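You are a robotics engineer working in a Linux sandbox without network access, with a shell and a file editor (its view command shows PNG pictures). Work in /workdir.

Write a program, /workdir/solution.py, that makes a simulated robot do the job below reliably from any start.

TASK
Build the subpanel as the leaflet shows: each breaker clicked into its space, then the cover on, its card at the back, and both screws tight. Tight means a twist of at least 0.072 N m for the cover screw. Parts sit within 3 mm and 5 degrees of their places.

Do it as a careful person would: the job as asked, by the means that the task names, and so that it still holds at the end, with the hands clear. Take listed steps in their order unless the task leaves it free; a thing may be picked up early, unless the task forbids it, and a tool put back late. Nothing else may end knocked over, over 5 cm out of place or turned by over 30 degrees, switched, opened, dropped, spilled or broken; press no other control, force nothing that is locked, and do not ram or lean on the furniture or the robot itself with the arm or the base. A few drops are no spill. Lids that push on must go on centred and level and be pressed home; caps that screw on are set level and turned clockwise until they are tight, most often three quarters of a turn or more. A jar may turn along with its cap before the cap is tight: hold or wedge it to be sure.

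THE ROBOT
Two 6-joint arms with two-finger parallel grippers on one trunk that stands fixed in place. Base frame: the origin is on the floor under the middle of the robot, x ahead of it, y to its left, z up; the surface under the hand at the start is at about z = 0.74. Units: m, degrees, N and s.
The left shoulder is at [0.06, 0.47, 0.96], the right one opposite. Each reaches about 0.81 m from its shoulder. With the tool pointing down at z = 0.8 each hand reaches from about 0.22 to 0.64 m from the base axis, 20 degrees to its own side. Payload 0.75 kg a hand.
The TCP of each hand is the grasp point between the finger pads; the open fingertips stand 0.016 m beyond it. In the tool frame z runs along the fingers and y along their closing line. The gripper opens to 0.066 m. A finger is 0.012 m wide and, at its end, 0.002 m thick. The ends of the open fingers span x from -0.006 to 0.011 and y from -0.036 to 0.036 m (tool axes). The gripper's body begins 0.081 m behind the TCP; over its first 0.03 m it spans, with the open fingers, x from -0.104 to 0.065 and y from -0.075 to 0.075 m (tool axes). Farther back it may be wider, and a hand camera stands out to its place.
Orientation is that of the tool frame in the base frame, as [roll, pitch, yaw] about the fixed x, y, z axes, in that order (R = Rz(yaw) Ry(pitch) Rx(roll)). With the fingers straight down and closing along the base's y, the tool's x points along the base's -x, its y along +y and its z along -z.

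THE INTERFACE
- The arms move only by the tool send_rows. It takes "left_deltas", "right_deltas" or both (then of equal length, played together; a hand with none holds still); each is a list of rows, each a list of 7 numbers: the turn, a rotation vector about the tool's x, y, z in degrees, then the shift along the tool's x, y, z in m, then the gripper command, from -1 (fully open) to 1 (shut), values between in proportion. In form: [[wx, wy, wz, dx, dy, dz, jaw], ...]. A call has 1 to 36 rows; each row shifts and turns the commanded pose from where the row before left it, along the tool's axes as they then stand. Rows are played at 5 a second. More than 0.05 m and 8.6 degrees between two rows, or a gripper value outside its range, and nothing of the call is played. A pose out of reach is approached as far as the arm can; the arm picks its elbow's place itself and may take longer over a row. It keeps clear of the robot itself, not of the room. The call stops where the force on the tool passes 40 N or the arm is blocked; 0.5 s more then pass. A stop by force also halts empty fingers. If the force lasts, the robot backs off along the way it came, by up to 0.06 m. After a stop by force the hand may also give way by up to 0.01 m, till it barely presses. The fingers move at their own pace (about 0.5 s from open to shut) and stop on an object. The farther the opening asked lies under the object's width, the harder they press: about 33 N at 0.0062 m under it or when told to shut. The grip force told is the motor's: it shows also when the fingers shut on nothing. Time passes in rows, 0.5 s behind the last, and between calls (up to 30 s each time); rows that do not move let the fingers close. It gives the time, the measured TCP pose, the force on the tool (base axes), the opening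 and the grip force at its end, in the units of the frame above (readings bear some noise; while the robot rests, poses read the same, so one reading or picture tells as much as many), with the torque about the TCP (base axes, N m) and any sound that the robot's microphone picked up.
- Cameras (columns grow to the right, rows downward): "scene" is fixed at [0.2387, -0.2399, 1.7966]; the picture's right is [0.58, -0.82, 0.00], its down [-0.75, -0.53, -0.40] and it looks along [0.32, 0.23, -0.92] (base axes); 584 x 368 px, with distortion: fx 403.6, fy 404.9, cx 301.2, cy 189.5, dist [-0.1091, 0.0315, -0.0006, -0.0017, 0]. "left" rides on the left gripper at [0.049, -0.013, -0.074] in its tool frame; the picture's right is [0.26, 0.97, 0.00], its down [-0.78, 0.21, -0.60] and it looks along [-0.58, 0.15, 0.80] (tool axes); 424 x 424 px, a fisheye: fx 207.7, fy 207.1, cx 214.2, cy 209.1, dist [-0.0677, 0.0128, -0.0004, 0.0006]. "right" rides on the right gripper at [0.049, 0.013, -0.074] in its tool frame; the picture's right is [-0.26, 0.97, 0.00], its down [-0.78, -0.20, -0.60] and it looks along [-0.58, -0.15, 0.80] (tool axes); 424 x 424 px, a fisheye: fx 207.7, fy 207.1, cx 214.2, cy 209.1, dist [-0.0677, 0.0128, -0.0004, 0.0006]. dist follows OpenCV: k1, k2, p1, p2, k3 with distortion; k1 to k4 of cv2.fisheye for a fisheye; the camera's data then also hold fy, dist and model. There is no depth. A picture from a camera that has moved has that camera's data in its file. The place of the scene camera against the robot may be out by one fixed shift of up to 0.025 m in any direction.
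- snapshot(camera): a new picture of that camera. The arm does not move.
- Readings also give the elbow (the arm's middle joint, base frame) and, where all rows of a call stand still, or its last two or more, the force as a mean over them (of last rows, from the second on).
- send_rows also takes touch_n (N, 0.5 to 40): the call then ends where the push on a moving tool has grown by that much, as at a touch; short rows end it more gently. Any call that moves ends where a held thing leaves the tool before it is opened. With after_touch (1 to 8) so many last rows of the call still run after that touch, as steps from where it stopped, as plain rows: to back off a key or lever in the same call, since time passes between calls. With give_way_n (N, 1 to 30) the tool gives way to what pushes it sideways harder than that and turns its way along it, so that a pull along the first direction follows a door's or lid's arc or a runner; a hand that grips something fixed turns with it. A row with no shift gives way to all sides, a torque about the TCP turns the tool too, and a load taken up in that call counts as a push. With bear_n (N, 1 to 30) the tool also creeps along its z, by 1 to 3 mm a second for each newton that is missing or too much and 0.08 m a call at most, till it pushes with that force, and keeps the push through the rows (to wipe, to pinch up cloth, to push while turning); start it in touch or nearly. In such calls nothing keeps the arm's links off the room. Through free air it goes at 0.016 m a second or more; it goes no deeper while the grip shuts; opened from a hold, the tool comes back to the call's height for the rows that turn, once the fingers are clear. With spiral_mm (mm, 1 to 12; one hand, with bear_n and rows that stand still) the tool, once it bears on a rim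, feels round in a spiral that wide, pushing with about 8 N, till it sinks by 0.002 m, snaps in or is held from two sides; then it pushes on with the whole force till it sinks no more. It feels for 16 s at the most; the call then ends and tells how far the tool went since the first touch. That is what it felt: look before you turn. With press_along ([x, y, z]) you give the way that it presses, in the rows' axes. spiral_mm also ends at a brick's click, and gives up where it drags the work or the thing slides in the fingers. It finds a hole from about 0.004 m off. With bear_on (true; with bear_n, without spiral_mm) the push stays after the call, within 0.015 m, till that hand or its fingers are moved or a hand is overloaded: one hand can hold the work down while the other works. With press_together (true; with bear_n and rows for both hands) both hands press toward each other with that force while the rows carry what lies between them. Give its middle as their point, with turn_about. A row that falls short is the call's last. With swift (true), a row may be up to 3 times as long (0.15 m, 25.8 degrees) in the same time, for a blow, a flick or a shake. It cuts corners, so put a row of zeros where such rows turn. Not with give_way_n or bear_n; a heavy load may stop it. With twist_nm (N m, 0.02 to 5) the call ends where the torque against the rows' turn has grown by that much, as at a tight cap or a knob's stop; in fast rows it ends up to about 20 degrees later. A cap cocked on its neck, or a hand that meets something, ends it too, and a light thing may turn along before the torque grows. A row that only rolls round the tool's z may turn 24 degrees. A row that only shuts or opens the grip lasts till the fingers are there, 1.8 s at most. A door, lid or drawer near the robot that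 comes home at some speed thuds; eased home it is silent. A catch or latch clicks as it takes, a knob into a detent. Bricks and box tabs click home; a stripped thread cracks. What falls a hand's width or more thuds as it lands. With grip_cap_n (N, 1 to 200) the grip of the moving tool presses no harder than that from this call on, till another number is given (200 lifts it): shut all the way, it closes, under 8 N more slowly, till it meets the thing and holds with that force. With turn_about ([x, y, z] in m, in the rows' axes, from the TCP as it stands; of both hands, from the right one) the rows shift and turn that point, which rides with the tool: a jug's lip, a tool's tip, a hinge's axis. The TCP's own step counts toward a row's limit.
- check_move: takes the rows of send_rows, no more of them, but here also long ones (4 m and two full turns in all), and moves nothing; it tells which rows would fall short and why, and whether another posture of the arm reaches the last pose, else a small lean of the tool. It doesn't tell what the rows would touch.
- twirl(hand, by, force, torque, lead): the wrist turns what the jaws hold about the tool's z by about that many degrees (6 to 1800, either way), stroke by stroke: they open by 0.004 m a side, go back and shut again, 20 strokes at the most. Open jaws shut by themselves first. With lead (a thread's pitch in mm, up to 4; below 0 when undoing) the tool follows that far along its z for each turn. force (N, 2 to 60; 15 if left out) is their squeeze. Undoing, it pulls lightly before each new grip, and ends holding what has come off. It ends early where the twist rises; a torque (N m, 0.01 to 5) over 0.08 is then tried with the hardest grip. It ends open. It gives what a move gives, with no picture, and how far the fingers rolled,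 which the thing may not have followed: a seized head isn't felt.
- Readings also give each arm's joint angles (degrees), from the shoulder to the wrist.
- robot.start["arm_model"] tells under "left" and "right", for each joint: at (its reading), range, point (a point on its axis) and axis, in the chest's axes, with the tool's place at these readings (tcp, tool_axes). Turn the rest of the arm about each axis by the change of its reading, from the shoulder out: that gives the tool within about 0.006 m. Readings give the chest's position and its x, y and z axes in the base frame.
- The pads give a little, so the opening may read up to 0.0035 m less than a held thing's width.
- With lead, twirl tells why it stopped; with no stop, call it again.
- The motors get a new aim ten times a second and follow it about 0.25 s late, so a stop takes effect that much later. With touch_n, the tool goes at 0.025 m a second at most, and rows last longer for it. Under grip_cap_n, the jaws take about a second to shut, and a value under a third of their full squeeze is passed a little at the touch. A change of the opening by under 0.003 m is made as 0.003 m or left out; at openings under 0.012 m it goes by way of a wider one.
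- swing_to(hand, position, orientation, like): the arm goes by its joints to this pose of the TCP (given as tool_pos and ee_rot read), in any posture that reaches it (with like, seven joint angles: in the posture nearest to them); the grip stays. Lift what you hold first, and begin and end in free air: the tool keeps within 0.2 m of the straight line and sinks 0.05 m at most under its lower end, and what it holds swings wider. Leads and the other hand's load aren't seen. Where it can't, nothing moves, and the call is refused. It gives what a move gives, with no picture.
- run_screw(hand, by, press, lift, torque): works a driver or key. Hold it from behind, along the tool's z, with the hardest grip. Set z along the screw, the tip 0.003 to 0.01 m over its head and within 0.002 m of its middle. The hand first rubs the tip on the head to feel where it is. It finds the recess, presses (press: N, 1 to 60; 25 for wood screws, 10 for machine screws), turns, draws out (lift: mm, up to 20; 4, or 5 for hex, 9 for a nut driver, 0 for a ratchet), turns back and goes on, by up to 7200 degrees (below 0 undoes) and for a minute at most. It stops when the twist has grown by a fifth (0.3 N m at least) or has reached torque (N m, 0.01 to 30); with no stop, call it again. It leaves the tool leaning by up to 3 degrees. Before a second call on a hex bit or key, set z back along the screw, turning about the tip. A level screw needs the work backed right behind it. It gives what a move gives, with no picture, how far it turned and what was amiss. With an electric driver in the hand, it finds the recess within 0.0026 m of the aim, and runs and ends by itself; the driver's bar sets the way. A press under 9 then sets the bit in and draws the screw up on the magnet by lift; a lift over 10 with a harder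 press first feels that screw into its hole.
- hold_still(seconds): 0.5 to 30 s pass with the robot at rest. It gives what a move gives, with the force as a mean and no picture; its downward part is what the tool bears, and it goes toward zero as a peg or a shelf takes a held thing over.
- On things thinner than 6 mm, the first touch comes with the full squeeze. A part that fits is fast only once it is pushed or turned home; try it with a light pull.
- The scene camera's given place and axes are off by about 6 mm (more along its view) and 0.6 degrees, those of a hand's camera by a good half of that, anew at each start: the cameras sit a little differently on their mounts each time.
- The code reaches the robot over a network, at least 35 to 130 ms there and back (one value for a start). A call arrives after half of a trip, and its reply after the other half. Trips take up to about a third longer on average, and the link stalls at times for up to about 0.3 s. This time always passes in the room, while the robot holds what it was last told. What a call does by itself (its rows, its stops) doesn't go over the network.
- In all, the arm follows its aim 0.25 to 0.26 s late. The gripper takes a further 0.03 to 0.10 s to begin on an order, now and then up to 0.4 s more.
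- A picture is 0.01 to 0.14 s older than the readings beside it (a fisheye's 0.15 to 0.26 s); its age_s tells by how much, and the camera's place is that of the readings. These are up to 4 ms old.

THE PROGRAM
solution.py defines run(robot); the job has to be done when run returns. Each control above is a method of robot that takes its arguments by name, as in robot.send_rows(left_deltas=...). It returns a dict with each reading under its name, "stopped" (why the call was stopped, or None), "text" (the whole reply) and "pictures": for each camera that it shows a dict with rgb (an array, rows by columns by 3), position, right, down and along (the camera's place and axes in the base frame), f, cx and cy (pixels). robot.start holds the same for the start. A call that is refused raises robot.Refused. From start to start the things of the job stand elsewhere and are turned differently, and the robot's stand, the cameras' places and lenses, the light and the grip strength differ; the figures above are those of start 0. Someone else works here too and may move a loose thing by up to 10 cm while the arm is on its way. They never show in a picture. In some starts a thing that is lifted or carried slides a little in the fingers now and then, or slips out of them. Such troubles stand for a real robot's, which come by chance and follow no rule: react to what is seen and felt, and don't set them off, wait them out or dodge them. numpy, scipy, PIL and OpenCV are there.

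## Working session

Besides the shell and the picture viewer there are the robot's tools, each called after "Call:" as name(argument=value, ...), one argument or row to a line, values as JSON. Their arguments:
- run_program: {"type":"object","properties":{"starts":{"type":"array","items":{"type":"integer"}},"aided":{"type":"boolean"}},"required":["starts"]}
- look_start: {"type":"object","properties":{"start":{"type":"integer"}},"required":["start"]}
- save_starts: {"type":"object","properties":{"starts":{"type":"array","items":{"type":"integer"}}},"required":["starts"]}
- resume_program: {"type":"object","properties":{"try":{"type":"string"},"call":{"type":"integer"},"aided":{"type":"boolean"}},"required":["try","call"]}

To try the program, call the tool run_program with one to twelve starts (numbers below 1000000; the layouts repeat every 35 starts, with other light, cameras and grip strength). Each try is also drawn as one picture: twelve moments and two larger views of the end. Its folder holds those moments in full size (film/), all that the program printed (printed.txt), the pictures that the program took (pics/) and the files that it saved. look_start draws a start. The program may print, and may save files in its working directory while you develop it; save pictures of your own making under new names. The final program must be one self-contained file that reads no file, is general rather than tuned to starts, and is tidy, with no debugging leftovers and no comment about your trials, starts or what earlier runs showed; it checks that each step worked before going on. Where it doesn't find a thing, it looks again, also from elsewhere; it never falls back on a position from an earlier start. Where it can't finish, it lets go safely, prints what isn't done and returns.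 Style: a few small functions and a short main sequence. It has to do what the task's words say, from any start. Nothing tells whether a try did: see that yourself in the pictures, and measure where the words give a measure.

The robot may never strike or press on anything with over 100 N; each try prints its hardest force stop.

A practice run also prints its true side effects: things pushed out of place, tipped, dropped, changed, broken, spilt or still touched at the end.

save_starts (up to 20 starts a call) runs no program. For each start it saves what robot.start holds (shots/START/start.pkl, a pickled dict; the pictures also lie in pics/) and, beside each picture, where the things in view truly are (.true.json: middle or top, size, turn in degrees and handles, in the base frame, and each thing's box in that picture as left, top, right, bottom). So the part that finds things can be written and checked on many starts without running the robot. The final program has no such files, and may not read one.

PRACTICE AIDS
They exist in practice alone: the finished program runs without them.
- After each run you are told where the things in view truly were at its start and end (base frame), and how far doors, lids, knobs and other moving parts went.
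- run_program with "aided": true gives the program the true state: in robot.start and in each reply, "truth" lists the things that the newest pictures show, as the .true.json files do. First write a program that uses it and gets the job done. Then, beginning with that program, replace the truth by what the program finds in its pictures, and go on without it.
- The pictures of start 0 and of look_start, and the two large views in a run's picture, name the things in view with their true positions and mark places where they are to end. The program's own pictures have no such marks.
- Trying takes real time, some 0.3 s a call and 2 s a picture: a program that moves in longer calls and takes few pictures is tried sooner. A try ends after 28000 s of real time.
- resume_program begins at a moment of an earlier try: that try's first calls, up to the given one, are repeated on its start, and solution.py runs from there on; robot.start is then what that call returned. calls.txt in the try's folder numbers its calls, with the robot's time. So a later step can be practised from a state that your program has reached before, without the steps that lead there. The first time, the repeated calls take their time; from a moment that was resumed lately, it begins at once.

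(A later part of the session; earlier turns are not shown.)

```bash
cd /workdir && cat src/g_plan.py src/h_act.py
```

```text
# ---------------------------------------------------------------- grips, places and ways

LIMITS = np.array([[-120, -80, 12, -135, 12, -168], [120, 68, 160, 135, 122, 168]])
REACH = 0.596
CLEAR_HEIGHT = BENCH + 0.12
TIP = shift(0.003, 0, 0.0165)
TAB = np.array([-49.6, 0, 14.5])
HEAD = 0.0202 * Z
SPOTS = grid(0.26, 0.62, -0.58, 0.49, 0.02).reshape(-1, 3)

Grip = collections.namedtuple("Grip", "frame width opening")


def pinches(tip, toward, closing, width, spare):
    """The two grips, in a thing's frame (mm), whose fingers point one way and close along another."""
    R = np.array([np.cross(closing, toward), closing, toward]).T
    return [Grip(frame(R @ rot(Z, flip), np.divide(tip, 1000)) @ inv(TIP), width / 1000, min(OPEN, (width + spare) / 1000))
            for flip in (0, 180)]


def leaning(tip, closing, tilts, width, spare, onward=0.0):
    """Grips from above that lean about their closing line; the fingers' lowest corner is level with `tip`."""
    grips = []
    for tilt in [s * tilt for tilt in tilts for s in ((1, -1) if tilt else (1,))]:
        toward = rot(closing, tilt) @ -Z
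        grips += pinches(tip + onward * toward * [1, 1, 0] + 6 * norm(toward[:2]) * Z, toward, closing, width, spare)
    return grips


def nose_grips(breaker, tilts):
    """Grips on the ends of a breaker's nose that keep the fingers off its shoulders."""
    half = 1000 * breaker.solid.half[1]
    depth = min(20, half + 5)
    return [grip for tilt in tilts for grip in leaning(
        (60.3 + depth * max(0, np.tan(np.radians(tilt - 70)))) * Z, X, [tilt], 43, 15, depth - half)]


def end_grips(breaker):
    """Grips across a lying breaker's foot and shoulder."""
    side, half = np.sign(breaker.pose[2, 1]), 1000 * breaker.solid.half[1]
    return [grip for tilt in (30, 20, 45, 55) for end in (1, -1) for grip in pinches(
        (end * (24.5 + 6 * np.cos(np.radians(tilt))), side * (half - 17), 29.3),
        rot(Z, -end * side * tilt) @ (-side * Y), Z, 58.5, 8)]


def grips_for(thing):
    """The ways to hold a thing, the best first."""
    if thing.name == "driver":
        return [grip for roll in (0, 20, -20) for tilt in (0, 20, -20, 40, -40) for toward in [rot(Z, roll) @ rot(Y, tilt) @ -X]
                for grip in pinches(60 * Z + (6 - abs(roll) / 10) * toward, toward, rot(Z, roll) @ Y, 32, 13)]
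    if thing.name == "cover":
        return (leaning(TAB, X, (25, 10, 40, 55), 10.6, 20) + leaning(TAB, Y, (25, 10, 40, 55), 42, 18))
    if thing.name == "screw" and upright(thing):
        return [grip for yaw in range(0, 360, 20) for grip in screw_grips(43, yaw)]
    if thing.name == "screw":
        return [grip._replace(frame=shift(*HEAD) @ frame(rot(thing.pose[2, :3], skew)) @ shift(*-HEAD) @ grip.frame)
                for skew in (0, 12, -12, 25, -25, 45, -45, 65, -65) for tilt in (43, 65, 90, 112, 120, 125, 130, 135, 33, 38)
                for grip in screw_grips(tilt)]
    sides = [grip for x in (0, 22, -22) for tilt in range(-135, 136, 15) for toward in [rot(Y, tilt) @ -Z]
             for grip in pinches((x, 0, 38) + 5 * toward, toward, Y, 2000 * thing.solid.half[1], 16)]
    standing, lying = nose_grips(thing, (0, 20, 35, 50)) + sides, nose_grips(thing, (55, 65, 75, 90)) + end_grips(thing)
    return [grip for grip in (lying + standing if abs(thing.pose[2, 1]) > 0.7 else standing + lying)
            if grip.frame[:3, 2] @ thing.pose[2, :3] < -0.45]


def screw_grips(tilt, yaw=0):
    """Grips on a screw's head with the fingers' corners; at tilt 0 they would point along the screw."""
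    toward, closing = rot(Z, yaw) @ rot(Y, -tilt) @ -Z, rot(Z, yaw) @ Y
    return pinches(1000 * HEAD + 3.2 * toward + 3.2 * np.sign(90 - tilt) * np.cross(closing, toward), toward, closing, 7.9, 14)


def reaches(arm, M, spare=0):
    """Whether the arm reaches a tool frame with so many mm and degrees to spare."""
    if not 0.25 < stretch(arm.hand, M) < REACH - spare / 1000 or M[0, 3] - WRIST * M[0, 2] < 0.14:
        return False
    q = arm.joints_for(M)
    return (q > LIMITS[0] + spare).all() and (q < LIMITS[1] - spare).all()


def backed(M, distance):
    return M @ shift(0, 0, -distance)


def raised(hand, M, height):
    """A tool frame lifted, and drawn toward the shoulder if the arm is too short for that."""
    wrist = M[:3, 3] - WRIST * M[:3, 2] + height * Z - SHOULDER[hand]
    pull = min(0, np.sqrt(REACH ** 2 - wrist[2] ** 2) / norm(wrist[:2]) - 1)
    return shift(*(pull * wrist[:2]), height) @ M


def can_grip(arm, thing, grip, others, margin=0.003):
    """Whether the open hand reaches this grip and has room on its way to it."""
    M = thing.pose @ grip.frame
    if not (reaches(arm, M) and reaches(arm, backed(M, 0.035), -3)) or hand_at(M, grip.opening).lowest < BENCH - 0.001:
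        return False
    if any(norm(gap(M, F) * POSE_WEIGHT) < 10 for F in arm.blocked):
        return False
    M = lifted(M, 0.004 * (thing.name == "screw"))
    ways = [M, backed(M, 0.035), raised(arm.hand, M, 0.04), raised(arm.hand, backed(M, 0.035), 0.04)]
    return all(hand_at(F, grip.opening).room(others, margin) >= margin for F in ways)


def overhead(arm, M, load, things):
    """A tool frame moved up, and back from the leaflet, till the hand and its load clear everything."""
    for _ in range(20):
        parts = [hand_at(M, OPEN)] + [thing.at(M @ inv(grip.frame)) for thing, grip in load]
        short = CLEAR_HEIGHT - min(part.lowest for part in parts)
        near = [thing.name for thing in things if short < 0.001 and thing.room(parts, 0.02) < 0.02]
        if short < 0.001 and not near:
            break
        inward = 0.015 * unit((SHOULDER[arm.hand] - M[:3, 3]) * [1, 1, 0])
        M = shift(*inward) @ M if "leaflet" in near else raised(arm.hand, M, max(short, 0.01 * bool(near)))
    return M


def route(arm, M, load, things):
    """Joint angles from where the arm is, up, across and down to a tool frame."""
    def joints(F):
        return np.clip(arm.joints_for(F), LIMITS[0] - 3, LIMITS[1] + 3)
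    A, B = overhead(arm, arm.tool, load, things), overhead(arm, M, load, things)
    count = int(abs((joints(B) - joints(A)) / [5, 5, 5, 7, 7, 8]).max()) + 2
    across = [overhead(arm, forward(arm.hand, q + arm.error[:6]), load, things)
              for q in np.linspace(joints(A), joints(B), count)[1:]]
    return [joints(F) for F in between(arm.tool, A, 0.02) + across + between(B, M, 0.015)]


def vantages(arm, point, distance, things):
    """Tool frames clear of everything from which the hand's camera sees a point well, the best first."""
    for farther, lean, slant, roll in itertools.product((0, 0.03, 0.06, 0.1), (5, 20, 35, 50), (0, -20, 20), (0, -70, 70, -140, 140)):
        M = pointing(arm.hand, point, lean, slant, roll)
        camera = M @ arm.mount
        sight_line = unit(camera[:3, 2] - 0.5 * camera[:3, 1])
        M[:3, 3] += point - (distance + farther) * sight_line - camera[:3, 3]
        hand = hand_at(M, OPEN)
        if reaches(arm, M, 3) and hand.lowest > BENCH + 0.02 and hand.room(things) > 0.015:
            yield M


def free_spots(others, home):
    """Spots on the bench, the roomy ones near `home` first."""
    room = np.min([other.solid.distance(apply(inv(other.pose), SPOTS + 0.005 * Z)) for other in others], axis=0)
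    order = np.argsort(0.2 * norm(SPOTS[:, :2] - home, axis=1) - np.minimum(room, 0.08))
    return SPOTS[order][room[order] > 0.03]


def strain(arm, M):
    """How far the arm is from an easy posture, and its camera from looking down."""
    return abs(arm.joints_for(M)[3:] - [0, 65, 0]) @ [1, 0.7, 0.15] + 40 * (M @ arm.mount)[2, 2]


def find_place(arm, thing, grip, up, others, spots, good, keep_out):
    """A place on the bench where this arm can set the thing down, and that `good` accepts."""
    turned = [resting(thing, np.zeros(3), yaw, up) for yaw in range(0, 360, 15)]
    tools = np.array([option.pose @ grip.frame for option in turned])
    if hand_at(tools[0], grip.opening).lowest < BENCH - 0.001:
        return None
    wrists = tools[:, :3, 3] - WRIST * tools[:, :3, 2] - SHOULDER[arm.hand]
    for spot in spots * [1, 1, 0]:
        places = [turned[k].at(shift(*spot) @ turned[k].pose)
                  for k in np.flatnonzero(norm(wrists + spot, axis=1) < REACH - 0.015)]
        places = [place for place in places if reaches(arm, place.pose @ grip.frame, 12)]
        for place in sorted(places, key=lambda option: strain(arm, option.pose @ grip.frame)):
            if place.room(others + keep_out, 0.02) >= 0.02 and can_grip(arm, place, grip, others, 0.01) and good(place):
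                return place
    return None


def in_the_way(things, thing, goal, margin):
    """Those things that the thing would come too close to as it slides to a goal."""
    steps = [thing.at(pose) for pose in between(thing.pose, goal, 0.02, 5)]
    return [other for other in things if other.room(steps) < min(margin, other.room([thing]) - 0.002)]


def zone(things):
    """The convex space that these things take up."""
    corners = np.vstack([apply(thing.pose, thing.solid.corners) for thing in things])
    return Thing("zone", Solid([("zone", 1000 * corners[ConvexHull(corners).vertices])], 12), np.eye(4))


# ---------------------------------------------------------------- looking, taking and putting

# Hand poses about the shoulder: azimuth toward the middle, radius, height, lean, slant and roll.
SURVEY = ((-8, 0.36, 0.96, -10, 15, 0), (15, 0.32, 0.98, -15, -20, 45), (52, 0.42, 0.97, -10, 0, 85),
          (55, 0.55, 0.93, 15, 20, 115), (36, 0.65, 0.92, 35, 0, 160), (5, 0.65, 0.92, 35, 0, 160),
          (12, 0.50, 0.94, 5, -25, 70), (25, 0.52, 0.92, -5, 0, 0), (52, 0.52, 0.96, -5, -10, -20),
          (35, 0.40, 0.95, 10, 25, -70), (0, 0.50, 0.94, 15, -20, -105), (18, 0.65, 0.92, 35, 0, -160))
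TRIES = 5
WEIGHTS = {"cover": 4.8, "green": 2.0, "screw": 0.0}
SEEN_BEFORE = np.array([0.005, 0.005, 0.0005, 0.2, 0.2, 4])
AROUND = ((15, 0), (-15, 0), (0, 15), (0, -15))
ONE_SPACE_OFF = [(0, 25.4 * spaces) for spaces in (-3, -2, -1, 1, 2, 3)]


class Setback(Exception):
    """A step has gone wrong, and the things have to be found again."""


class Workshop:
    """The arms, the things as they were last seen, and the parts that are not yet built in."""

    def __init__(self, robot, kit):
        self.arms = self.right, self.left = Arm(robot, "right"), Arm(robot, "left")
        self.kit = [Thing(name, SOLIDS[name], np.eye(4)) for name in kit]
        self.things, self.stale, self.calibrated, self.middle = [], True, False, None
        self.swings, self.screws = itertools.cycle((0, -12, 8, -5, 4)), {-1: "loose", 1: "loose"}

    def named(self, *names):
        return [thing for thing in self.things if thing.name in names]

    def one(self, name):
        if not self.named(name):
            raise Setback(f"the {name} is not in sight")
        return self.named(name)[0]

    def others(self, thing):
        return [other for other in self.things if other is not thing]

    def use_up(self, part):
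        self.things.remove(part)
        self.kit.remove(next(other for other in self.kit if other.name == part.name))


def travel(shop, arm, M, load=()):
    """Takes a hand over everything to a tool frame, with the other arm out of the way."""
    for other in shop.arms:
        if other is not arm and not other.parked:
            park(shop, other)
    arm.parked, arm.carried = False, load
    if not cross(shop, arm, M):
        raise Setback(f"the {arm.hand} arm was stopped on its way")


def cross(shop, arm, M):
    things = [thing for thing in shop.things if thing not in [held for held, _ in arm.carried]]
    if arm.unsure:
        arm.line(overhead(arm, arm.tool, arm.carried, things))
        arm.sync()
    return arm.follow(route(arm, M, arm.carried, things))


def park(shop, arm):
    arm.parked = True
    M = pointing(arm.hand, SHOULDER[arm.hand] * [1, 1.1, 0] + [0.26, 0, 1.02])
    cross(shop, arm, overhead(arm, M, arm.carried, []))


def tour(shop, arm, swing):
    """Pictures of this arm's half of the bench, and with each where the camera sits on the hand as read."""
    side, shots = -np.sign(SHOULDER[arm.hand][1]), []
    arm.grip(OPEN)
    for azimuth, radius, height, lean, slant, roll in SURVEY:
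        spot = SHOULDER[arm.hand] * [1, 1, 0] + radius * rot(Z, side * (azimuth + swing))[:, 0] + height * Z
        travel(shop, arm, pointing(arm.hand, spot, lean, side * slant, side * roll))
        arm.rest()
        picture = arm.picture()
        shots.append((picture, inv(read_pose(arm.reply, arm.hand)) @ camera_frame(picture)))
    if not shop.calibrated:
        arm.mount = nudged(arm.mount, np.mean([gap(arm.mount, mount) for _, mount in shots], axis=0))
    return [arm.view(picture) for picture, _ in shots]


def look_round(shop, point, distance, count, apart=18):
    """Close views of a point from several sides."""
    views = []
    for arm in sorted(shop.arms, key=lambda arm: norm(point - SHOULDER[arm.hand])):
        for M in itertools.islice(vantages(arm, point, distance, shop.things), 40):
            toward = unit(point - (M @ arm.mount)[:3, 3])
            if len(views) < count and all(toward @ unit(point - view.camera[:3, 3]) < np.cos(np.radians(apart)) for view in views):
                arm.grip(OPEN)
                travel(shop, arm, M)
                views.append(arm.look())
        if len(views) > count / 2:
            break
    return views


def inspect(shop, screw):
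    """Looks closely at what may be a screw; tells whether it is one."""
    views = look_round(shop, screw.middle, 0.125, 3)
    match = fit_screw(screw, views, shop.things, [0] if upright(screw) else range(0, 360, 10)) if views else 0
    for view in views:
        note(shop, view, screw, "inspect", match)
    return match > 0.35


def hunt(shop, part, spots):
    """Looks closely at some spots for a part that may lie on, in or against other things."""
    known = shop.things
    for spot in np.multiply(spots, [1, 1, 0]) + BENCH * Z:
        shop.things = known + [Thing("unknown", UNKNOWN, shift(*spot))]
        views = look_round(shop, spot + 0.04 * Z, 0.23, 7, 27)
        match, thing = search(part, views, known, spot) if views else (0, None)
        shop.things = known
        for view in views:
            note(shop, view, thing, "hunt", match)
        if match > 0.25:
            return known.append(thing)


def missing(shop, names):
    return [part for number, part in enumerate(shop.kit) if part.name in names
            and len(shop.named(part.name)) <= [other.name for other in shop.kit[:number]].count(part.name)]


def survey(shop):
    """Finds everything on the bench, looking again from elsewhere while a part is missing."""
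    views, before = [], shop.things
    for swing in itertools.islice(shop.swings, 3):
        views += tour(shop, shop.right, swing) + tour(shop, shop.left, swing)
        if not shop.calibrated:
            errors = {arm.hand: arm.error for arm in shop.arms}
            calibrate(views, {arm.hand: arm.mount for arm in shop.arms}, errors)
            shop.right.error, shop.left.error, shop.calibrated = errors["right"], errors["left"], True
        shop.things = find_things(views, shop.kit, before) + [Thing("stand", STAND, np.eye(4))]
        for part in missing(shop, ("cover", "driver", *COLOURS)) if before else ():
            gone = [thing.middle for thing in before if thing.name == part.name and not covered(thing.middle, shop.named(part.name))]
            hunt(shop, part, gone + [shop.one("box").middle])
        if not missing(shop, ("box", "cover", "driver", *COLOURS)):
            break
    shop.middle = shop.one("box").middle[1] if shop.middle is None else shop.middle
    shop.things += find_holder(views, shop.things, (0.4, 0.8, shop.middle - 0.55, shop.middle + 0.55))
    for screw in find_screws(views, shop.things, (0.2, 0.82, shop.middle - 0.6, shop.middle + 0.6))[:6]:
        if missing(shop, ["screw"]) and inspect(shop, screw):
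            shop.things.append(screw)
    shop.stale = False
    keep(views, shop)
    log("surveyed", *[(t.name, t.middle.round(3)) for t in shop.things])


def confirm(shop, view, thing, loose=SEEN_BEFORE, guesses=(), about=None):
    """Corrects the pose of a thing that should be in this view; `guesses` are shifts (mm) to try besides."""
    others, best = shop.others(thing), (0.07, None)
    start = levelled(thing.pose, BENCH) if thing.name == "box" else thing.pose
    for number, guess in enumerate([(0, 0), *guesses]):
        option = thing.at(shift(*rot(Z, heading(start[:3, 0])) @ np.r_[guess, 0] / 1000) @ start)
        if thing.name == "screw":
            match = fit_screw(option, [view], others, (-10, 0, 10)) - 0.25
        else:
            edges = refine(option, [view], others, loose, about, (16, 6, 3))
            match = (edges > 0.3) * edges * agreement(option, [view], others) / (1.15 if number else 1)
        best = max(best, (match, option.pose), key=lambda hit: hit[0])
    before, thing.pose = thing.pose, thing.pose if best[1] is None else best[1]
    note(shop, view, thing, "confirm", best[0], before)
    if best[1] is None:
        raise Setback(f"the {thing.name} is not where it was")


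def check_hold(arm, thing, grip):
    if abs(arm.opening - grip.width) > min(0.005, grip.width / 4):
        raise Setback(f"the {thing.name} is not in the fingers")


def held_as(shop, arm, view, thing, grip):
    """The grip as the hand's camera shows it."""
    check_hold(arm, thing, grip)
    thing.pose = before = view.tool @ inv(grip.frame)
    if thing.name == "screw":
        return grip
    options = {reach: thing.at(before) for reach in ((6, 3), (12, 5, 3), (24, 8, 3))}
    match, reach = max((refine(option, [view], shop.others(thing), IN_HAND, view.tool @ TIP, reach) - reach[0] / 500, reach)
                       for reach, option in options.items())
    thing.pose = options[reach].pose if match > 0.3 else before
    note(shop, view, thing, "held", match, before)
    return grip._replace(frame=inv(thing.pose) @ view.tool)


def advance(arm, M, step=0.006):
    """Goes straight to a tool frame; if something is in the way it backs off and keeps clear of that frame from then on."""
    start = arm.tool
    if not arm.line(M, step) or arm.settle(M, 3, 3) > 8:
        log("blocked", gap(arm.tool, M) * [1000, 1000, 1000, 1, 1, 1], arm.force)
        arm.blocked.append(M)
        arm.line(start, free=False)
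        raise Setback(f"something is in the {arm.hand} hand's way")


def approach(shop, arm, thing, grip):
    """Brings the open fingers round a thing."""
    arm.grip(grip.opening)
    travel(shop, arm, backed(thing.pose @ grip.frame, 0.035))
    confirm(shop, arm.look(), thing, guesses={"box": ONE_SPACE_OFF, "screw": ()}.get(thing.name, AROUND))
    M = thing.pose @ grip.frame
    advance(arm, backed(M, 0.025))
    advance(arm, lifted(M, 0.002) if thing.name == "screw" else M)
    arm.settle(lifted(M, 0.002) if thing.name == "screw" else M, 1.2, 3)
    if thing.name == "screw":
        arm.press([M] * 2, -1.5 * Z * (not upright(thing)))


def take(shop, arm, thing, grip):
    """Grips a thing; gives the grip as it came out."""
    approach(shop, arm, thing, grip)
    arm.grip(0)
    arm.load, arm.holding = WEIGHTS.get(thing.name, 1.0), (thing, grip, thing.at(thing.pose))
    note(shop, None, thing, "taken", arm.opening, arm.tool @ inv(grip.frame))
    check_hold(arm, thing, grip)
    if thing.name == "screw":
        view = arm.look()
        thing.pose = before = shift(*-apply(inv(view.tool) @ thing.pose, HEAD)[1] * view.tool[:3, 1]) @ thing.pose
        match = refine(thing, [in_metal(view)], shop.things, LYING * [0.5, 0.5, 1, 1, 1, 1], shift(*apply(thing.pose, HEAD)), (5, 3, 2))
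        note(shop, view, thing, "pinched", match, before)
        grip = grip._replace(frame=inv(thing.pose) @ view.tool)
        arm.line(raised(arm.hand, arm.tool, 0.016), 0.004, free=False)
    return grip


def let_go(arm, grip):
    arm.load, arm.holding, arm.carried, arm.swivelled = 0.0, None, (), False
    arm.grip(grip.opening)
    arm.line(backed(arm.tool, 0.035), 0.006, free=False)


def put(shop, arm, thing, grip, place):
    travel(shop, arm, lifted(place.pose @ grip.frame, 0.025), [(thing, grip)])
    grip = held_as(shop, arm, arm.look(), thing, grip)
    M = place.pose @ grip.frame
    advance(arm, lifted(M, 0.005))
    arm.settle(lifted(M, 0.005), 1.5, 2)
    arm.line(lifted(M, -0.0015), 0.002, free=False)
    let_go(arm, grip)
    thing.pose = place.pose
    if thing.name != "screw":
        confirm(shop, arm.look(), thing)
    elif not inspect(shop, thing):
        raise Setback("the screw has rolled away")


def set_down(shop):
    """Empties both hands: what is still held goes back to where it was taken."""
    for arm in shop.arms:
        arm.parked = False
    for arm in shop.arms:
        if arm.holding and arm.opening > 0.003:
            with contextlib.suppress(Setback):
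                (lay_down if arm.swivelled else put)(shop, arm, *arm.holding)
        if arm.holding:
            thing, grip, _ = arm.holding
            thing.pose = arm.tool @ inv(grip.frame)
            let_go(arm, grip)


def persist(shop, step, *arguments):
    """Does a step; after a setback it empties the hands, looks round and tries again. Tells whether it got done."""
    for _ in range(TRIES):
        try:
            if shop.stale:
                survey(shop)
                pick_up_strays(shop)
            step(shop, *arguments)
            return True
        except Setback as setback:
            log("SETBACK", setback)
            set_down(shop)
            shop.stale = True
    return False
```

```bash
cd /workdir && cat src/i_arrange.py src/j_breakers.py src/f_hunt.py
```

```text
# ---------------------------------------------------------------- arranging the bench

STATION = shift(0.32, -0.085, BENCH)
LOOSE = COLOURS + ("driver", "screw")
PINCHED = np.array([0.003, 0.003, 0.0005, 0.2, 0.2, 8])
TOP_GRIP = leaning(60.3 * Z, X, [0], 43, 15)[1]


def nearest_first(shop, thing):
    return sorted(shop.arms, key=lambda arm: norm(thing.middle - SHOULDER[arm.hand]))


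def move(shop, thing, ups, good, keep_out=(), home=None):
    """Sets a thing down at a place that `good` accepts, if a hand can; tells whether it did."""
    others, grips = shop.others(thing), grips_for(thing)
    for arm in shop.arms if thing.name in ("driver", "screw") else nearest_first(shop, thing):
        spots = free_spots(others + list(keep_out), thing.middle[:2] if home is None else home[arm.hand])
        spots = spots[abs(spots[:, 1] - shop.middle) < 0.56]
        spots = spots[norm((spots - SHOULDER["right"])[:, :2], axis=1) < {ready: 0.58, passed_over: 0.69}.get(good, 2)]
        for pair in zip(grips[::2], grips[1::2]):
            for grip in sorted(pair, key=lambda grip: strain(arm, thing.pose @ grip.frame)):
                for up in ups if can_grip(arm, thing, grip, others) else ():
                    place = find_place(arm, thing, grip, up, others, spots,
                                       lambda place: good(shop, place, others, 0.01), list(keep_out))
                    if place:
                        put(shop, arm, thing, take(shop, arm, thing, grip), place)
                        return True
    return False


def drag(shop, arm, thing, grip, goal):
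    """Slides a thing over the bench by a grip, in short stretches with a look after each."""
    approach(shop, arm, thing, grip)
    lead = np.zeros(3)
    for _ in range(8 if abs(arm.grip(0) - grip.width) < min(0.005, 0.7 * grip.width) else 0):
        away = gap(thing.pose, goal) * [1, 1, 0, 0, 0, 1]
        if norm(away[:2]) < 0.01 and abs(away[5]) < 12:
            break
        M = nudged(thing.pose, away / max(1, norm(away[:2]) / 0.09, abs(away[5]) / 30)) @ grip.frame
        held = inv(arm.tool) @ thing.pose
        arm.line(shift(*lead) @ M, 0.012, free=False)
        lead = np.clip((lead + M[:3, 3] - arm.tool[:3, 3]) * [0.7, 0.7, 0], -0.02, 0.02)
        log("drag lead", lead, arm.force)
        thing.pose = levelled(arm.tool @ held, BENCH)
        confirm(shop, arm.look(), thing, PINCHED, about=shift(*arm.tool[:3, 3]))
    arm.press([arm.tool], np.zeros(3))
    let_go(arm, grip)
    confirm(shop, arm.look(), thing)


def freeing_ways(shop, thing):
    """Shifts for a thing that has no grip: first those that give it some, then those toward a shoulder."""
    others, rated = shop.others(thing), []
    for length, angle in itertools.product((0.05, 0.09), range(0, 360, 15)):
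        way = shift(*length * rot(Z, angle)[:, 0])
        there = thing.at(way @ thing.pose)
        if (there.middle[0] > 0.24 and abs(there.middle[1] - shop.middle) < 0.6
                and (astray(thing) or not in_the_way(others, thing, there.pose, 0.005))):
            grips = sum(can_grip(arm, there, grip, others, 0.01) for arm in shop.arms for grip in grips_for(there)[:36])
            rated.append((min(norm(there.middle - at) for at in SHOULDER.values()) - 0.03 * min(grips, 8), way))
    return [way for _, way in sorted(rated, key=lambda option: option[0])]


def shove(shop, thing):
    """Slides a thing with the fingertips pressed on top of it; tells whether there was a way."""
    others, tips = shop.others(thing), [thing.middle]
    if thing.name == "cover":
        tips = apply(thing.pose, np.array([(x, y, 0) for x in (-0.05, 0.05) for y in (-0.075, 0.075)]))
    tips = [tip + (0.1 - thing.solid.cast(apply(inv(thing.pose), tip + 0.1 * Z), -thing.pose[2:3, :3])[0]) * Z for tip in tips]
    for way, arm, tip, (roll, slant, lean) in itertools.product(
            freeing_ways(shop, thing), shop.arms, tips, itertools.product((0, 90, -90), (0, 25, -25), (20, 35, 42, 50, 5))):
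        M = lifted(pointing(arm.hand, tip, lean, slant, roll) @ inv(TIP), 0.006 * np.sin(np.radians(lean)))
        if all(reaches(arm, F, 3) and hand_at(F, 0).lowest > tip[2] - 0.004 and hand_at(F, 0).room(others) > 0.003
               for F in [M] + between(M, way @ M, 0.03)):
            arm.grip(0)
            travel(shop, arm, lifted(M, 0.025))
            advance(arm, lifted(M, 0.01))
            if arm.line(M, 0.004, free=False):
                arm.press([M] * 3 + between(M, way @ M, 0.006), -(3.5 + 1.6 * WEIGHTS.get(thing.name, 1.0)) * Z)
            log("shoved", thing.name, way[:2, 3], gap(way @ M, arm.tool) * [1000, 1000, 1000, 1, 1, 1], arm.force)
            arm.line(raised(arm.hand, arm.tool, 0.03), free=False)
            survey(shop)
            return True
    return False


def ready(shop, breaker, others, margin=0.003):
    """Whether a breaker stands where the right hand can take it from above."""
    return (upright(breaker) and reaches(shop.right, breaker.pose @ TOP_GRIP.frame, 1000 * margin)
            and can_grip(shop.right, breaker, TOP_GRIP, others, margin))


def passed_over(shop, breaker, others, margin=0.003):
    """Whether a breaker stands where the right hand can take it by leaning."""
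    return upright(breaker) and any(
        reaches(shop.right, breaker.pose @ grip.frame, 1000 * margin) and can_grip(shop.right, breaker, grip, others, margin)
        for grip in nose_grips(breaker, [35]))


def handy(shop, thing, others, margin=0.003):
    """Whether a thing lies so that it is easily taken again."""
    arm = nearest_first(shop, thing)[0]
    grips = nose_grips(thing, [35 if upright(thing) else 55]) if thing.name in COLOURS else grips_for(thing)[:2]
    return any(reaches(arm, thing.pose @ grip.frame, 20) and can_grip(arm, thing, grip, others, margin) for grip in grips)


def put_aside(shop, thing, keep_out):
    if thing.name == "driver":
        return any(move(shop, thing, [X], good, keep_out, {"left": (0.1, 0.6), "right": (0.15, -0.7)})
                   for good in (driver_grip, handy))
    if thing.name == "screw":
        return move(shop, thing, [None], handy, keep_out, {"left": (0.45, 0), "right": (0.42, -0.5)})
    return move(shop, thing, [Z], ready, keep_out) or move(shop, thing, UPS[thing.name], handy, keep_out)


def make_room(shop, thing, keep_out=()):
    """Takes the nearest neighbour that can be moved away from a thing."""
    around = zone([thing.at(shift(x, y, 0) @ thing.pose) for x, y in itertools.product((-0.08, 0.08), repeat=2)])
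    near = [other for other in shop.named(*LOOSE) if other is not thing and other.room([around]) < 0.01]
    return any(put_aside(shop, other, [around, *keep_out]) for other in sorted(near, key=lambda other: other.room([thing], 0.2)))


def clear_away(shop, keep_out):
    """Moves as many loose things as it can out of some spaces."""
    for _ in range(12):
        blocking = [thing for thing in shop.named(*LOOSE) if thing.room(keep_out) < 0.012]
        if not (any(put_aside(shop, thing, keep_out) for thing in blocking)
                or any(make_room(shop, thing, keep_out) for thing in blocking)):
            return


def pick_up_strays(shop):
    """Sets whatever has fallen onto other things back on the bench."""
    for _ in range(6):
        strays = [thing for thing in shop.named("driver", *COLOURS) if astray(thing)]
        if not strays:
            return
        if not (any(put_aside(shop, thing, []) for thing in strays)
                or any(make_room(shop, thing) or shove(shop, thing) for thing in strays)):
            break
    raise Setback("a fallen part cannot be taken")


def stand_ready(shop, colour):
    """A breaker of this colour that stands ready for the right hand."""
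    for _ in range(8):
        breakers = sorted(shop.named(colour), key=lambda thing: norm(thing.middle - SHOULDER["right"]))
        lying = [breaker for breaker in breakers if not upright(breaker)]
        for breaker in breakers:
            if ready(shop, breaker, shop.others(breaker)):
                return breaker
        if not (any(move(shop, breaker, [Z], ready) for breaker in breakers)
                or any(move(shop, breaker, [Z], passed_over) for breaker in breakers
                       if not passed_over(shop, breaker, shop.others(breaker)))
                or any(move(shop, breaker, [Z], handy) for breaker in lying)
                or any(move(shop, breaker, [-Y, Y, Z, X, -X], handy) for breaker in breakers
                       if not handy(shop, breaker, shop.others(breaker)))
                or any(make_room(shop, breaker) for breaker in breakers)
                or any(shove(shop, breaker) for breaker in breakers)):
            break
    raise Setback(f"no {colour} breaker can be taken")


def station_box(shop):
    """Draws the box by its front wall to where both arms can work on it."""
    for _ in range(4):
        box = shop.one("box")
        away = gap(box.pose, STATION)
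        if norm(away[:2]) < 0.015 and abs(away[5]) < 14:
            return
        way = between(box.pose, STATION, 0.012, 1)
        options = [(arm, grip) for grip in leaning((-78.5, 0, 54), X, (25, 35, 45), 2.5, 22) for arm in shop.arms
                   if all(reaches(arm, F @ grip.frame, 4) for F in [box.pose] + way)
                   and reaches(arm, backed(box.pose @ grip.frame, 0.035))]
        if not options:
            break
        arm, grip = min(options, key=lambda option: sum(strain(option[0], F @ option[1].frame) for F in (box.pose, STATION)))
        hands = [hand_at(backed(F @ grip.frame, back), grip.opening) for F in (box.pose, STATION) for back in (0, 0.035)]
        clear_away(shop, [zone([box] + [box.at(shift(0, y, 0) @ STATION) for y in (-0.03, 0.04)]), zone(hands)])
        if in_the_way(shop.named(*LOOSE), box, STATION, 0):
            break
        drag(shop, arm, box, grip, STATION)
    raise Setback("the box cannot be drawn near")


# ---------------------------------------------------------------- the breakers

ORDER = (("green", 1.5), ("red", 3), ("blue", 4), ("yellow", 5), ("red", 6), ("blue", 7), ("red", 8))
NUDGES = np.array([(0, 0), (0, 0.6), (0, -0.6), (0.8, 0.3), (-0.8, -0.3), (0, 0), (0, 1), (0, -1), (1, -0.5), (-1, 0.5)]) / 1000
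SEATED = np.array([0.002, 0.002, 0.002, 2, 2, 2])


def build_in(shop, part, place):
    """Makes a part a piece of the box."""
    box = shop.one("box")
    pieces = [(paint, apply(place, np.divide(corners, 1000)) * 1000) for paint, corners in part.solid.parts]
    box.solid = Solid(box.solid.parts + pieces, 4)
    shop.use_up(part)
    next(other for other in shop.kit if other.name == "box").solid = box.solid


def sight_in(shop, arm, part, grip, guesses=()):
    """Corrects the box's pose and the grip on a part from one picture."""
    view = arm.look()
    grip = held_as(shop, arm, view, part, grip)
    confirm(shop, view, shop.one("box"), guesses=guesses)
    return grip


def press_home(arm, M):
    """Presses straight down toward a tool frame, harder while nothing gives way; tells whether it clicked."""
    snaps, force = arm.snaps, 0
    while arm.snaps == snaps and force < 38:
        height = arm.tool[2, 3] - M[2, 3]
        pushed = arm.press([lifted(M, max(0, height - 0.002))], -force * Z)
        log(f"press {force}", arm.force, (gap(M, arm.tool) * [1000, 1000, 1000, 1, 1, 1]).round(1))
        if not pushed or force > 11 and height > 0.007 and arm.tool[2, 3] - M[2, 3] > 0.007:
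            break
        force = force / 2 if arm.tool[2, 3] - M[2, 3] < height - 0.003 else force + 4
    arm.press([arm.tool], np.zeros(3))
    return arm.snaps > snaps


def click_in(shop, breaker, grip, seat):
    """Lowers the held breaker beside its neighbour and presses it home; tells whether it clicked."""
    arm, box = shop.right, shop.one("box")

    def hover(x, y, height, within):
        M = box.pose @ shift(x, y, height) @ seat @ grip.frame
        done = arm.line(M, 0.006) and arm.settle(M, within, 4) < 5
        note(shop, None, breaker, f"down {height}", arm.force, M @ inv(grip.frame), arm.tool @ inv(grip.frame))
        return done
    grip = sight_in(shop, arm, breaker, grip, guesses=ONE_SPACE_OFF)
    if not (hover(0, -0.004, 0.07, 1.5) and hover(0, -0.001, 0.018, 0.8)):
        return False
    for x, y in NUDGES[:5]:
        grip = sight_in(shop, arm, breaker, grip)
        if not hover(x, y, 0.014, 0.4):
            break
        if press_home(arm, box.pose @ shift(x, y, 0) @ seat @ grip.frame):
            return True
        arm.line(lifted(box.pose @ seat @ grip.frame, 0.018), 0.003, free=False)
    return False


def insert_breaker(shop, colour, space):
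    station_box(shop)
    arm, breaker, box = shop.right, stand_ready(shop, colour), shop.one("box")
    seat = shift(0, 0.0254 * (4.5 - space), 0.013)
    take(shop, arm, breaker, TOP_GRIP)
    travel(shop, arm, box.pose @ shift(0, -0.004, 0.09) @ seat @ TOP_GRIP.frame, [(breaker, TOP_GRIP)])
    for _ in range(2):
        if click_in(shop, breaker, TOP_GRIP, seat):
            let_go(arm, TOP_GRIP)
            breaker.pose = box.pose @ seat
            confirm(shop, arm.look(), breaker, SEATED)
            return build_in(shop, breaker, seat)
        arm.line(raised(arm.hand, arm.tool, 0.07), 0.006)
    raise Setback(f"the {colour} breaker does not click in")


# ---------------------------------------------------------------- finding a part that lies anyhow

FREE = np.array([0.006, 0.006, 0.006, 8, 8, 8])
BEARINGS = unit(np.array([v for v in itertools.product(range(-2, 3), repeat=3) if np.abs(v).max() == 2], float))


class Surprise:
    """What a view shows that the known things don't explain: for each paint, the log odds that a pixel has it instead."""

    def __init__(self, view, things):
        pixels = np.stack(np.meshgrid(*[np.arange(1.0, n, 3) for n in view.rgb.shape[1::-1]]), -1)
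        depth, paint, owner = (a.reshape(pixels.shape[:2]) for a in trace(view, view.rays(pixels).reshape(-1, 3), things))
        known = (paint < HIDDEN) & ~np.isin(owner, [k for k, thing in enumerate(things) if thing.name == "leaflet"])
        fits = np.log(0.1 + likeness(sample(view.tones, pixels)[..., None, :], np.arange(HIDDEN)))
        nearby = cv2.dilate(np.uint8(paint[..., None] == np.arange(HIDDEN)), np.ones((3, 3)))
        self.odds = (fits - np.where(nearby, fits, -2.3).max(-1, keepdims=True)) * known[..., None]
        self.view, self.depth = view, depth * known

    def at(self, points, paints):
        """The odds for these paints at these points, weighted by how large they show."""
        u, v = np.moveaxis(np.clip(self.view.pixels(points) / 3, 0, np.array(self.depth.shape[::-1]) - 1).astype(int), -1, 0)
        away = norm(points - self.view.camera[:3, 3], axis=-1)
        return self.odds[v, u, paints] * (away < self.depth[v, u] + 0.004) / (away ** 2 + 0.01)


@functools.lru_cache(None)
def aspects(solid):
    """For each bearing, points of a solid that show from there, their paints and the area that they cover."""
    screen, found = grid(*[-solid.radius, solid.radius] * 2, solid.radius / 30, 2 * solid.radius).reshape(-1, 3), []
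    for bearing in BEARINGS:
        origins = solid.middle + Rotation.align_vectors([bearing], [Z])[0].apply(screen)
        depth, paint = solid.cast(origins, -bearing[None])
        hits = np.flatnonzero(np.isfinite(depth))
        some = hits[np.linspace(0, len(hits) - 1, 89).astype(int)]
        found.append((origins[some] - depth[some, None] * bearing, paint[some], len(hits)))
    return [np.array(column) for column in zip(*found)]


def evidence(solid, turns, middles, surprises):
    """How much better each of these poses of a solid explains the views."""
    (points, paints, areas), R, total = aspects(solid), turns.as_matrix(), 0
    for surprise in surprises:
        k = (np.einsum("ni,nij->nj", surprise.view.camera[:3, 3] - middles, R) @ BEARINGS.T).argmax(1)
        shown = (points[k] - solid.middle) @ R.transpose(0, 2, 1) + middles[:, None]
        total = total + areas[k] * surprise.at(shown, paints[k]).mean(1)
    return total


def guesses(solid, surprises, cells, chance, count=2000):
    """Random poses of a solid, each with a point of one of its paints in a cell where the views agree on that paint."""
    points, paints, _ = aspects(solid)
    for paint in np.unique(paints):
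        votes = sum(np.clip(surprise.at(cells, paint), -10, 20) for surprise in surprises)
        anchors = cells[np.argsort(-votes)[(600 * chance.random(count) ** 3).astype(int)]]
        turns = Rotation.random(count, chance)
        yield turns, anchors - turns.apply(chance.choice(points[paints == paint], count) - solid.middle)


def search(part, views, things, spot, cell=0.005):
    """The pose near a spot, clear of the known things, in which a part explains the views best; and how well it fits."""
    chance, solid, surprises = np.random.default_rng(), part.solid, [Surprise(view, things) for view in views]
    area = np.repeat(spot[:2], 2) + [-0.17, 0.17] * 2
    cells = np.stack([grid(*area, cell, height) for height in BENCH + cell * np.arange(-1, 32)], 2)
    taken = (cells[..., 2] < BENCH) | np.array([np.any([thing.solid.distance(apply(inv(thing.pose), row.reshape(-1, 3))) < 0
                                                        for thing in things], 0) for row in cells]).reshape(cells.shape[:3])

    def rated(turns, middles):
        inner = (solid.inner[::3] - solid.middle) @ turns.as_matrix().transpose(0, 2, 1) + middles[:, None]
        index = np.clip(np.round((inner - cells[0, 0, 0]) / cell).astype(int), 0, np.array(taken.shape) - 1)
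        clash = taken[tuple(np.moveaxis(index, -1, 0))].mean(1) + (part.name == "cover") * (turns.apply(Z)[:, 2] < 0.3)
        return (evidence(solid, turns, middles, surprises) + 2e4) * np.exp(-3 * clash)
    turns, middles = zip(*guesses(solid, surprises, cells[~taken], chance))
    turns, middles = Rotation.concatenate(turns), np.vstack(middles)
    scores = rated(turns, middles)
    for count, size in zip(np.geomspace(300, 6, 36).astype(int), np.geomspace(0.4, 0.04, 36)):
        parents = np.argsort(-scores)[:count].repeat(1 + 900 // count).reshape(count, -1)
        steps = size * chance.normal(size=parents.shape + (6,)) * chance.random(parents.shape + (1,))
        steps[:, 0] = 0
        turns = Rotation.from_rotvec(steps.reshape(-1, 6)[:, 3:]) * turns[parents.ravel()]
        middles = middles[parents.ravel()] + 0.03 * steps.reshape(-1, 6)[:, :3]
        scores = rated(turns, middles)
        best = scores.reshape(count, -1).argmax(1) + parents.shape[1] * np.arange(count)
        turns, middles, scores = turns[best], middles[best], scores[best]
    options = [part.at(frame(R, middle - R @ solid.middle)) for R, middle in zip(turns.as_matrix(), middles)]
    log("search", scores.round())
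    match, best = max(((fit(option, views, things, loose=FREE), option) for option in options), key=lambda hit: hit[0])
    if part.name == "driver":
        best.pose = best.pose @ frame(rot(Z, heading(best.pose[2])))
    flat = resting(best.at(frame(Rotation.align_vectors([Z], [top_side(best)])[0].as_matrix()) @ best.pose), best.middle, 0)
    return match, flat if fit(flat, views, things) > 0.9 * match else best
```

```bash
cd /workdir && cat src/d_shapes.py src/e_fit.py
```

```text
# ---------------------------------------------------------------- shapes (sizes in mm; x to the back, y to the left)

PAINTS = {"wood": (190, 160, 110), "dark": (59, 57, 52), "white": (207, 200, 174), "steel": (145, 146, 137),
          "floor": (70, 65, 55), "black": (27, 24, 21), "metal": (105, 100, 90), "copper": (110, 65, 35),
          "orange": (209, 122, 63), "red": (170, 62, 54), "blue": (62, 95, 145), "yellow": (175, 132, 40),
          "green": (54, 109, 61), "pine": (200, 155, 95)}
PAINT = {name: number for number, name in enumerate(PAINTS)}
HIDDEN = len(PAINTS)
MURKY = [PAINT["dark"], PAINT["floor"], PAINT["black"]]


def block(paint, x, y, z):
    """A box; each extent is a pair of limits or a half size."""
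    return paint, list(itertools.product(*[(-e, e) if np.isscalar(e) else e for e in (x, y, z)]))


def rod(paint, radii, heights, y=0):
    angles = np.radians(np.arange(0, 360, 30))
    return paint, [(r * np.cos(a), y + r * np.sin(a), z) for a in angles for r, z in np.broadcast(radii, heights)]


class Solid:
    """A union of convex parts, with points along their edges."""

    def __init__(self, parts, spacing=3):
        self.parts, planes, points, tangents = parts, [], [], []
        for _, corners in parts:
            hull = ConvexHull(np.array(corners) / 1000)
            planes.append(np.unique(hull.equations.round(6) + 0.0, axis=0))
            for facet, (others, ends) in enumerate(zip(hull.neighbors, hull.simplices)):
                for k, other in enumerate(others):
                    if other > facet and hull.equations[facet, :3] @ hull.equations[other, :3] < 0.999:
                        a, b = hull.points[np.delete(ends, k)]
                        count = max(1, round(1000 * norm(b - a) / spacing))
                        points.append(a + (b - a) * (np.arange(count)[:, None] + 0.5) / count)
                        tangents.append(np.tile(unit(b - a), (count, 1)))
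        self.planes = np.vstack(planes)
        self.starts = np.cumsum([0] + [len(p) for p in planes[:-1]])
        self.paints = np.array([PAINT.get(paint, HIDDEN) for paint, _ in parts])
        self.corners = np.vstack([corners for _, corners in parts]) / 1000
        self.middle = (self.corners.min(0) + self.corners.max(0)) / 2
        self.half = self.corners.max(0) - self.middle
        self.radius = norm(self.corners - self.middle, axis=1).max()
        outside = self.distance(np.vstack(points)) > -1e-4
        self.points, self.tangents = np.vstack(points)[outside], np.vstack(tangents)[outside]
        mix = np.random.default_rng(0).dirichlet
        self.inner = np.vstack([mix(np.full(len(corners), 2 / len(corners)), 40) @ corners for _, corners in parts]) / 1000
        self.shell = np.vstack([self.corners, self.points[::max(1, round(12 / spacing))]])

    def distance(self, points):
        heights = points @ self.planes[:, :3].T + self.planes[:, 3]
        return np.maximum.reduceat(heights, self.starts, axis=1).min(1)

    def cast(self, origins, rays):
        """How far each ray goes till it hits, and the paint there."""
        speed = rays @ self.planes[:, :3].T + 1e-12
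        t = -(origins @ self.planes[:, :3].T + self.planes[:, 3]) / speed
        enter = np.maximum.reduceat(np.where(speed < 0, t, 0), self.starts, axis=1)
        leave = np.minimum.reduceat(np.where(speed > 0, t, np.inf), self.starts, axis=1)
        enter[enter >= leave] = np.inf
        return enter.min(1), self.paints[enter.argmin(1)]


def breaker_solid(colour):
    w = 25 if colour == "green" else 12.3
    return Solid([block("dark", 35.5, w - 2, (0, 14)), block("dark", 37.1, w, (14, 58.5)),
                  block("dark", 21.5, w - 0.2, (58.5, 70.6)), block("white", 20.6, w + 0.2, (23.5, 48.8)),
                  block(colour, (-16.7, -3.6), w - 3.5, (70.6, 81)), block(colour, (23.1, 36.7), w - 1.6, (57, 58.8))])


BOSS, RIM, SHEET = 122, 74, 11.5
SPACES = 25.4 * (3.5 - np.arange(8))
BOX = Solid([block("floor", 79, 134, (0, 3)), block("black", 40.3, 104, (3, 18.5))]
            + [block("steel", (77.2 * s, 79.7 * s), 134.5, (0, RIM)) for s in (1, -1)]
            + [block("steel", 79.7, (132 * s, 134.5 * s), (0, RIM)) for s in (1, -1)]
            + [rod("steel", 10.2, (RIM - 3, RIM), y=BOSS * s) for s in (1, -1)]
            + [rod("dark", 2, (RIM - 3, RIM + 0.1), y=BOSS * s) for s in (1, -1)]
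            + [block("copper", (15.3, 30.2), (y - 2.3, y + 2.3), (17, 24)) for y in SPACES], 4)
COVER = Solid([block("steel", (23 * s, 83.2 * s), 138.4, (9.6, SHEET)) for s in (1, -1)]
              + [block("steel", 24, (102.2 * s, 138.4 * s), (9.6, SHEET)) for s in (1, -1)]
              + [block("steel", (81.5 * s, 83.2 * s), 138.4, (0, 9.6)) for s in (1, -1)]
              + [block("steel", 83.2, (136.7 * s, 138.4 * s), (0, 9.6)) for s in (1, -1)]
              + [block("white", (29.9, 66.3), 102.2, (10, SHEET + 0.2)),
                 block("orange", (-66.3, -36.8), (-110, -50.4), (10, SHEET + 0.2)),
                 block("dark", (-54.9, -44.3), 21, (SHEET, 31.5))]
              + [block("dark", 3, (BOSS * s - 3, BOSS * s + 3), (10, SHEET + 0.1)) for s in (1, -1)], 4)
SCREW = Solid([rod("metal", 2, (0, 18.5)), rod("metal", 4.3, (18.5, 22))], 1)
SCREW_FILL = np.array([point for point in itertools.product(np.arange(-3.5, 4), np.arange(-3.5, 4), np.arange(1, 22, 2))
                       if np.hypot(*point[:2]) < (4.3 if point[2] > 18.5 else 2)]) / 1000
HOLDER = Solid([block("pine", 19, 40, (0, 19))] + [rod("dark", 2, (15, 19.1), y=20 * s) for s in (1, -1)])
DRIVER = Solid([rod("metal", 2.9, (-102, -5)), rod("orange", (10, 12.8, 12.2), (-5, 0, 19.5)),
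                rod("dark", (12.2, 15.1, 16.2, 16.3), (19.5, 36, 52, 85)), rod("orange", (16.3, 14.8, 8), (85, 96, 102))], 5)
LEAFLET = Solid([("white", [(x, y, z) for x, z in ((0, 0), (0, 3), (190, 265), (193, 0)) for y in (-210, 210)])], 10)
STAND = Solid([block("stand", (-100, 185), 700, (700, 860))], 40)
UNKNOWN = Solid([block("unknown", 110, 110, (0, 130))], 40)
COLOURS = ("green", "red", "blue", "yellow")
SOLIDS = {"box": BOX, "cover": COVER, "driver": DRIVER, "leaflet": LEAFLET, "screw": SCREW,
          **{colour: breaker_solid(colour) for colour in COLOURS}}


def finger_parts(opening, grown=0.0):
    sections = ((16.5 + grown, 6, 2), (-50, 30, 24), (-75, 30, 24))
    return [("hand", [(3 + a * (half + grown), s * (opening / 2 + b), z) for z, half, thick in sections
                      for a in (1, -1) for b in (-grown, thick + grown)]) for s in (1, -1)]


@functools.lru_cache(None)
def fingers(opening):
    """What the fingers may hide, in the tool frame."""
    return Solid(finger_parts(opening, 1.5), 20)


@functools.lru_cache(None)
def hand_solid(opening):
    """The fingers as they are and the rest of the hand with 5 mm to spare, in the tool frame."""
    housing = [(x, y, z) for x, z in ((-110, -112), (-99, -87), (-70, -83), (-35, -90), (-35, -130), (-82, -142))
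               for y in (-27, 27)]
    return Solid(finger_parts(opening) + [block("hand", (-40, 38), 80, (-130, -72)), ("hand", housing),
                                          block("hand", (30, 70), 32, (-115, -70)),
                                          block("hand", 42, 42, (-240, -130))], 9)


class Thing:
    def __init__(self, name, solid, pose):
        self.name, self.solid, self.pose = name, solid, pose

    @property
    def middle(self):
        return apply(self.pose, self.solid.middle)

    @property
    def lowest(self):
        return (self.solid.corners @ self.pose[2, :3]).min() + self.pose[2, 3]

    def at(self, pose):
        return Thing(self.name, self.solid, pose)

    def room(self, others, enough=0.03):
        """The least distance to any of the others, up to `enough`."""
        for other in others:
            if norm(self.middle - other.middle) < self.solid.radius + other.solid.radius + enough:
                for a, b in ((self, other), (other, self)):
                    points = apply(inv(b.pose) @ a.pose, a.solid.shell)
                    points = points[(abs(points - b.solid.middle) < b.solid.half + enough).all(1)]
                    enough = min(enough, b.solid.distance(points).min()) if len(points) else enough
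        return enough


def hand_at(M, opening):
    return Thing("hand", hand_solid(round(opening * 1000)), M)


# ---------------------------------------------------------------- fitting shapes to pictures

TONE = np.array([[1 / 3, 1 / 3, 1 / 3], [2, 0, -2], [-1, 2, -1]], np.float32).T
ON_BENCH = np.array([0.02, 0.02, 0.0004, 0.3, 0.3, 20])
LYING = np.array([0.003, 0.003, 1e-5, 0.01, 0.01, 10])
IN_HAND = np.array([0.004, 0.0008, 0.004, 1, 8, 1])


def tone(rgb):
    """Log brightness and two log colour contrasts."""
    return np.log(np.asarray(rgb, np.float32) + 20) @ TONE


TONES = tone(list(PAINTS.values()) + [(0, 0, 0)])


def trace(view, rays, things):
    """Depth, paint and owner (-1: the bench) of what these rays of a view should meet."""
    eye = view.camera[:3, 3]
    depth = (BENCH - eye[2]) / np.minimum(rays[:, 2], -1e-3)
    x, y, _ = (eye + rays * depth[:, None]).T
    paint = np.where((x > 0.18) & (x < 1.1) & (y > -0.85) & (y < 0.75), PAINT["wood"], HIDDEN)
    owner = np.full(len(rays), -1)
    for number, thing in enumerate(things + [Thing("hand", fingers(round(view.opening * 1000)), view.tool)]):
        near = np.flatnonzero(norm(np.cross(rays, thing.middle - eye), axis=1) < thing.solid.radius)
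        if len(near):
            t, hit = thing.solid.cast(apply(inv(thing.pose), eye), rays[near] @ thing.pose[:3, :3])
            first = t < depth[near]
            depth[near[first]], paint[near[first]], owner[near[first]] = t[first], hit[first], number
    paint[(rays @ view.camera[:3, 2] < 0.53) | (rays @ view.tool[:3, 2] < 0.25)] = HIDDEN
    return depth, paint, owner


def outline(thing, view, others):
    """The thing's edge points where the paint changes in this view: points, normals in the picture, contrasts."""
    points, tangents = apply(thing.pose, thing.solid.points), thing.solid.tangents @ thing.pose[:3, :3].T
    away = points - view.camera[:3, 3]
    across = np.cross(unit(away), tangents)
    (d1, p1, o1), (d2, p2, o2) = (trace(view, unit(away + s * unit(across)), [thing] + others) for s in (1e-4, -1e-4))
    keep = (p1 != p2) & (np.maximum(p1, p2) < HIDDEN) & (abs(np.minimum(d1, d2) - norm(away, axis=1)) < 0.002)
    keep &= ((o1 == 0) | (o2 == 0)) & (norm(across, axis=1) > 0.3) & ~(np.isin(p1, MURKY) & np.isin(p2, MURKY))
    uv = view.pixels(points[keep])
    along = unit(view.pixels(points[keep] + 1e-4 * tangents[keep]) - uv)
    side = view.pixels(points[keep] + 1e-4 * across[keep]) - uv
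    return points[keep], unit(side - along * (side * along).sum(1, keepdims=True)), (TONES[p1] - TONES[p2])[keep]


def edge_strength(view, uv, normals, contrasts, offsets):
    """How much of the expected contrast shows at each offset along each normal."""
    steps = np.arange(offsets[0] - 3, offsets[-1] + 3.1, 0.5)
    profile = sample(view.tones, uv[:, None] + steps[:, None] * normals[:, None])
    profile = np.einsum("nkc,nc->nk", profile, contrasts) / ((contrasts ** 2).sum(1, keepdims=True) + 0.05)
    kernel = (steps[:, None] - offsets) * np.exp(-(steps[:, None] - offsets) ** 2 / 2)
    return np.clip(profile @ (2.6 * kernel / abs(kernel).sum(0)), 0, 1.5)


def refine(thing, views, others=(), loose=ON_BENCH, about=None, reach=(10, 4, 3)):
    """Moves a thing's pose till its edges lie on those in the views; gives the share of them that was found."""
    about = shift(*thing.middle) if about is None else about
    start, x, found = inv(about) @ thing.pose, np.zeros(6), np.zeros(1)
    others = [other for other in others if other is not thing]
    for pixels in reach:
        offsets, strength, J = np.arange(-pixels, pixels + 0.1, 0.5), [], []
        for view in views:
            points, normals, contrasts = outline(thing, view, others)
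            if len(points) > 3:
                uv, own = view.pixels(points), apply(inv(thing.pose), points)
                strength.append(edge_strength(view, uv, normals, contrasts, offsets))
                moved = [view.pixels(apply(about @ nudged(np.eye(4), x + d) @ start, own)) for d in np.eye(6) * 1e-4]
                J.append(((moved - uv) * normals).sum(2).T * 1e4)
        if not J:
            return 0.0
        strength, J, dx = np.vstack(strength) ** 2, np.vstack(J), np.zeros(6)
        for width in np.geomspace(pixels / 2, 1, 14):
            belief = strength * np.exp(-((offsets - (J @ dx)[:, None]) / width) ** 2 / 2)
            found = belief.sum(1) / (belief.sum(1) + 0.4)
            weighted = J.T * found * min(1, 60 / len(J)) / width ** 2 * 4
            dx = np.linalg.solve(weighted @ J + np.diag(loose ** -2.0),
                                 weighted @ (belief @ offsets / (belief.sum(1) + 1e-9)) - x / loose ** 2)
        x = x + dx
        thing.pose = about @ nudged(np.eye(4), x) @ start
    return found.mean()
```

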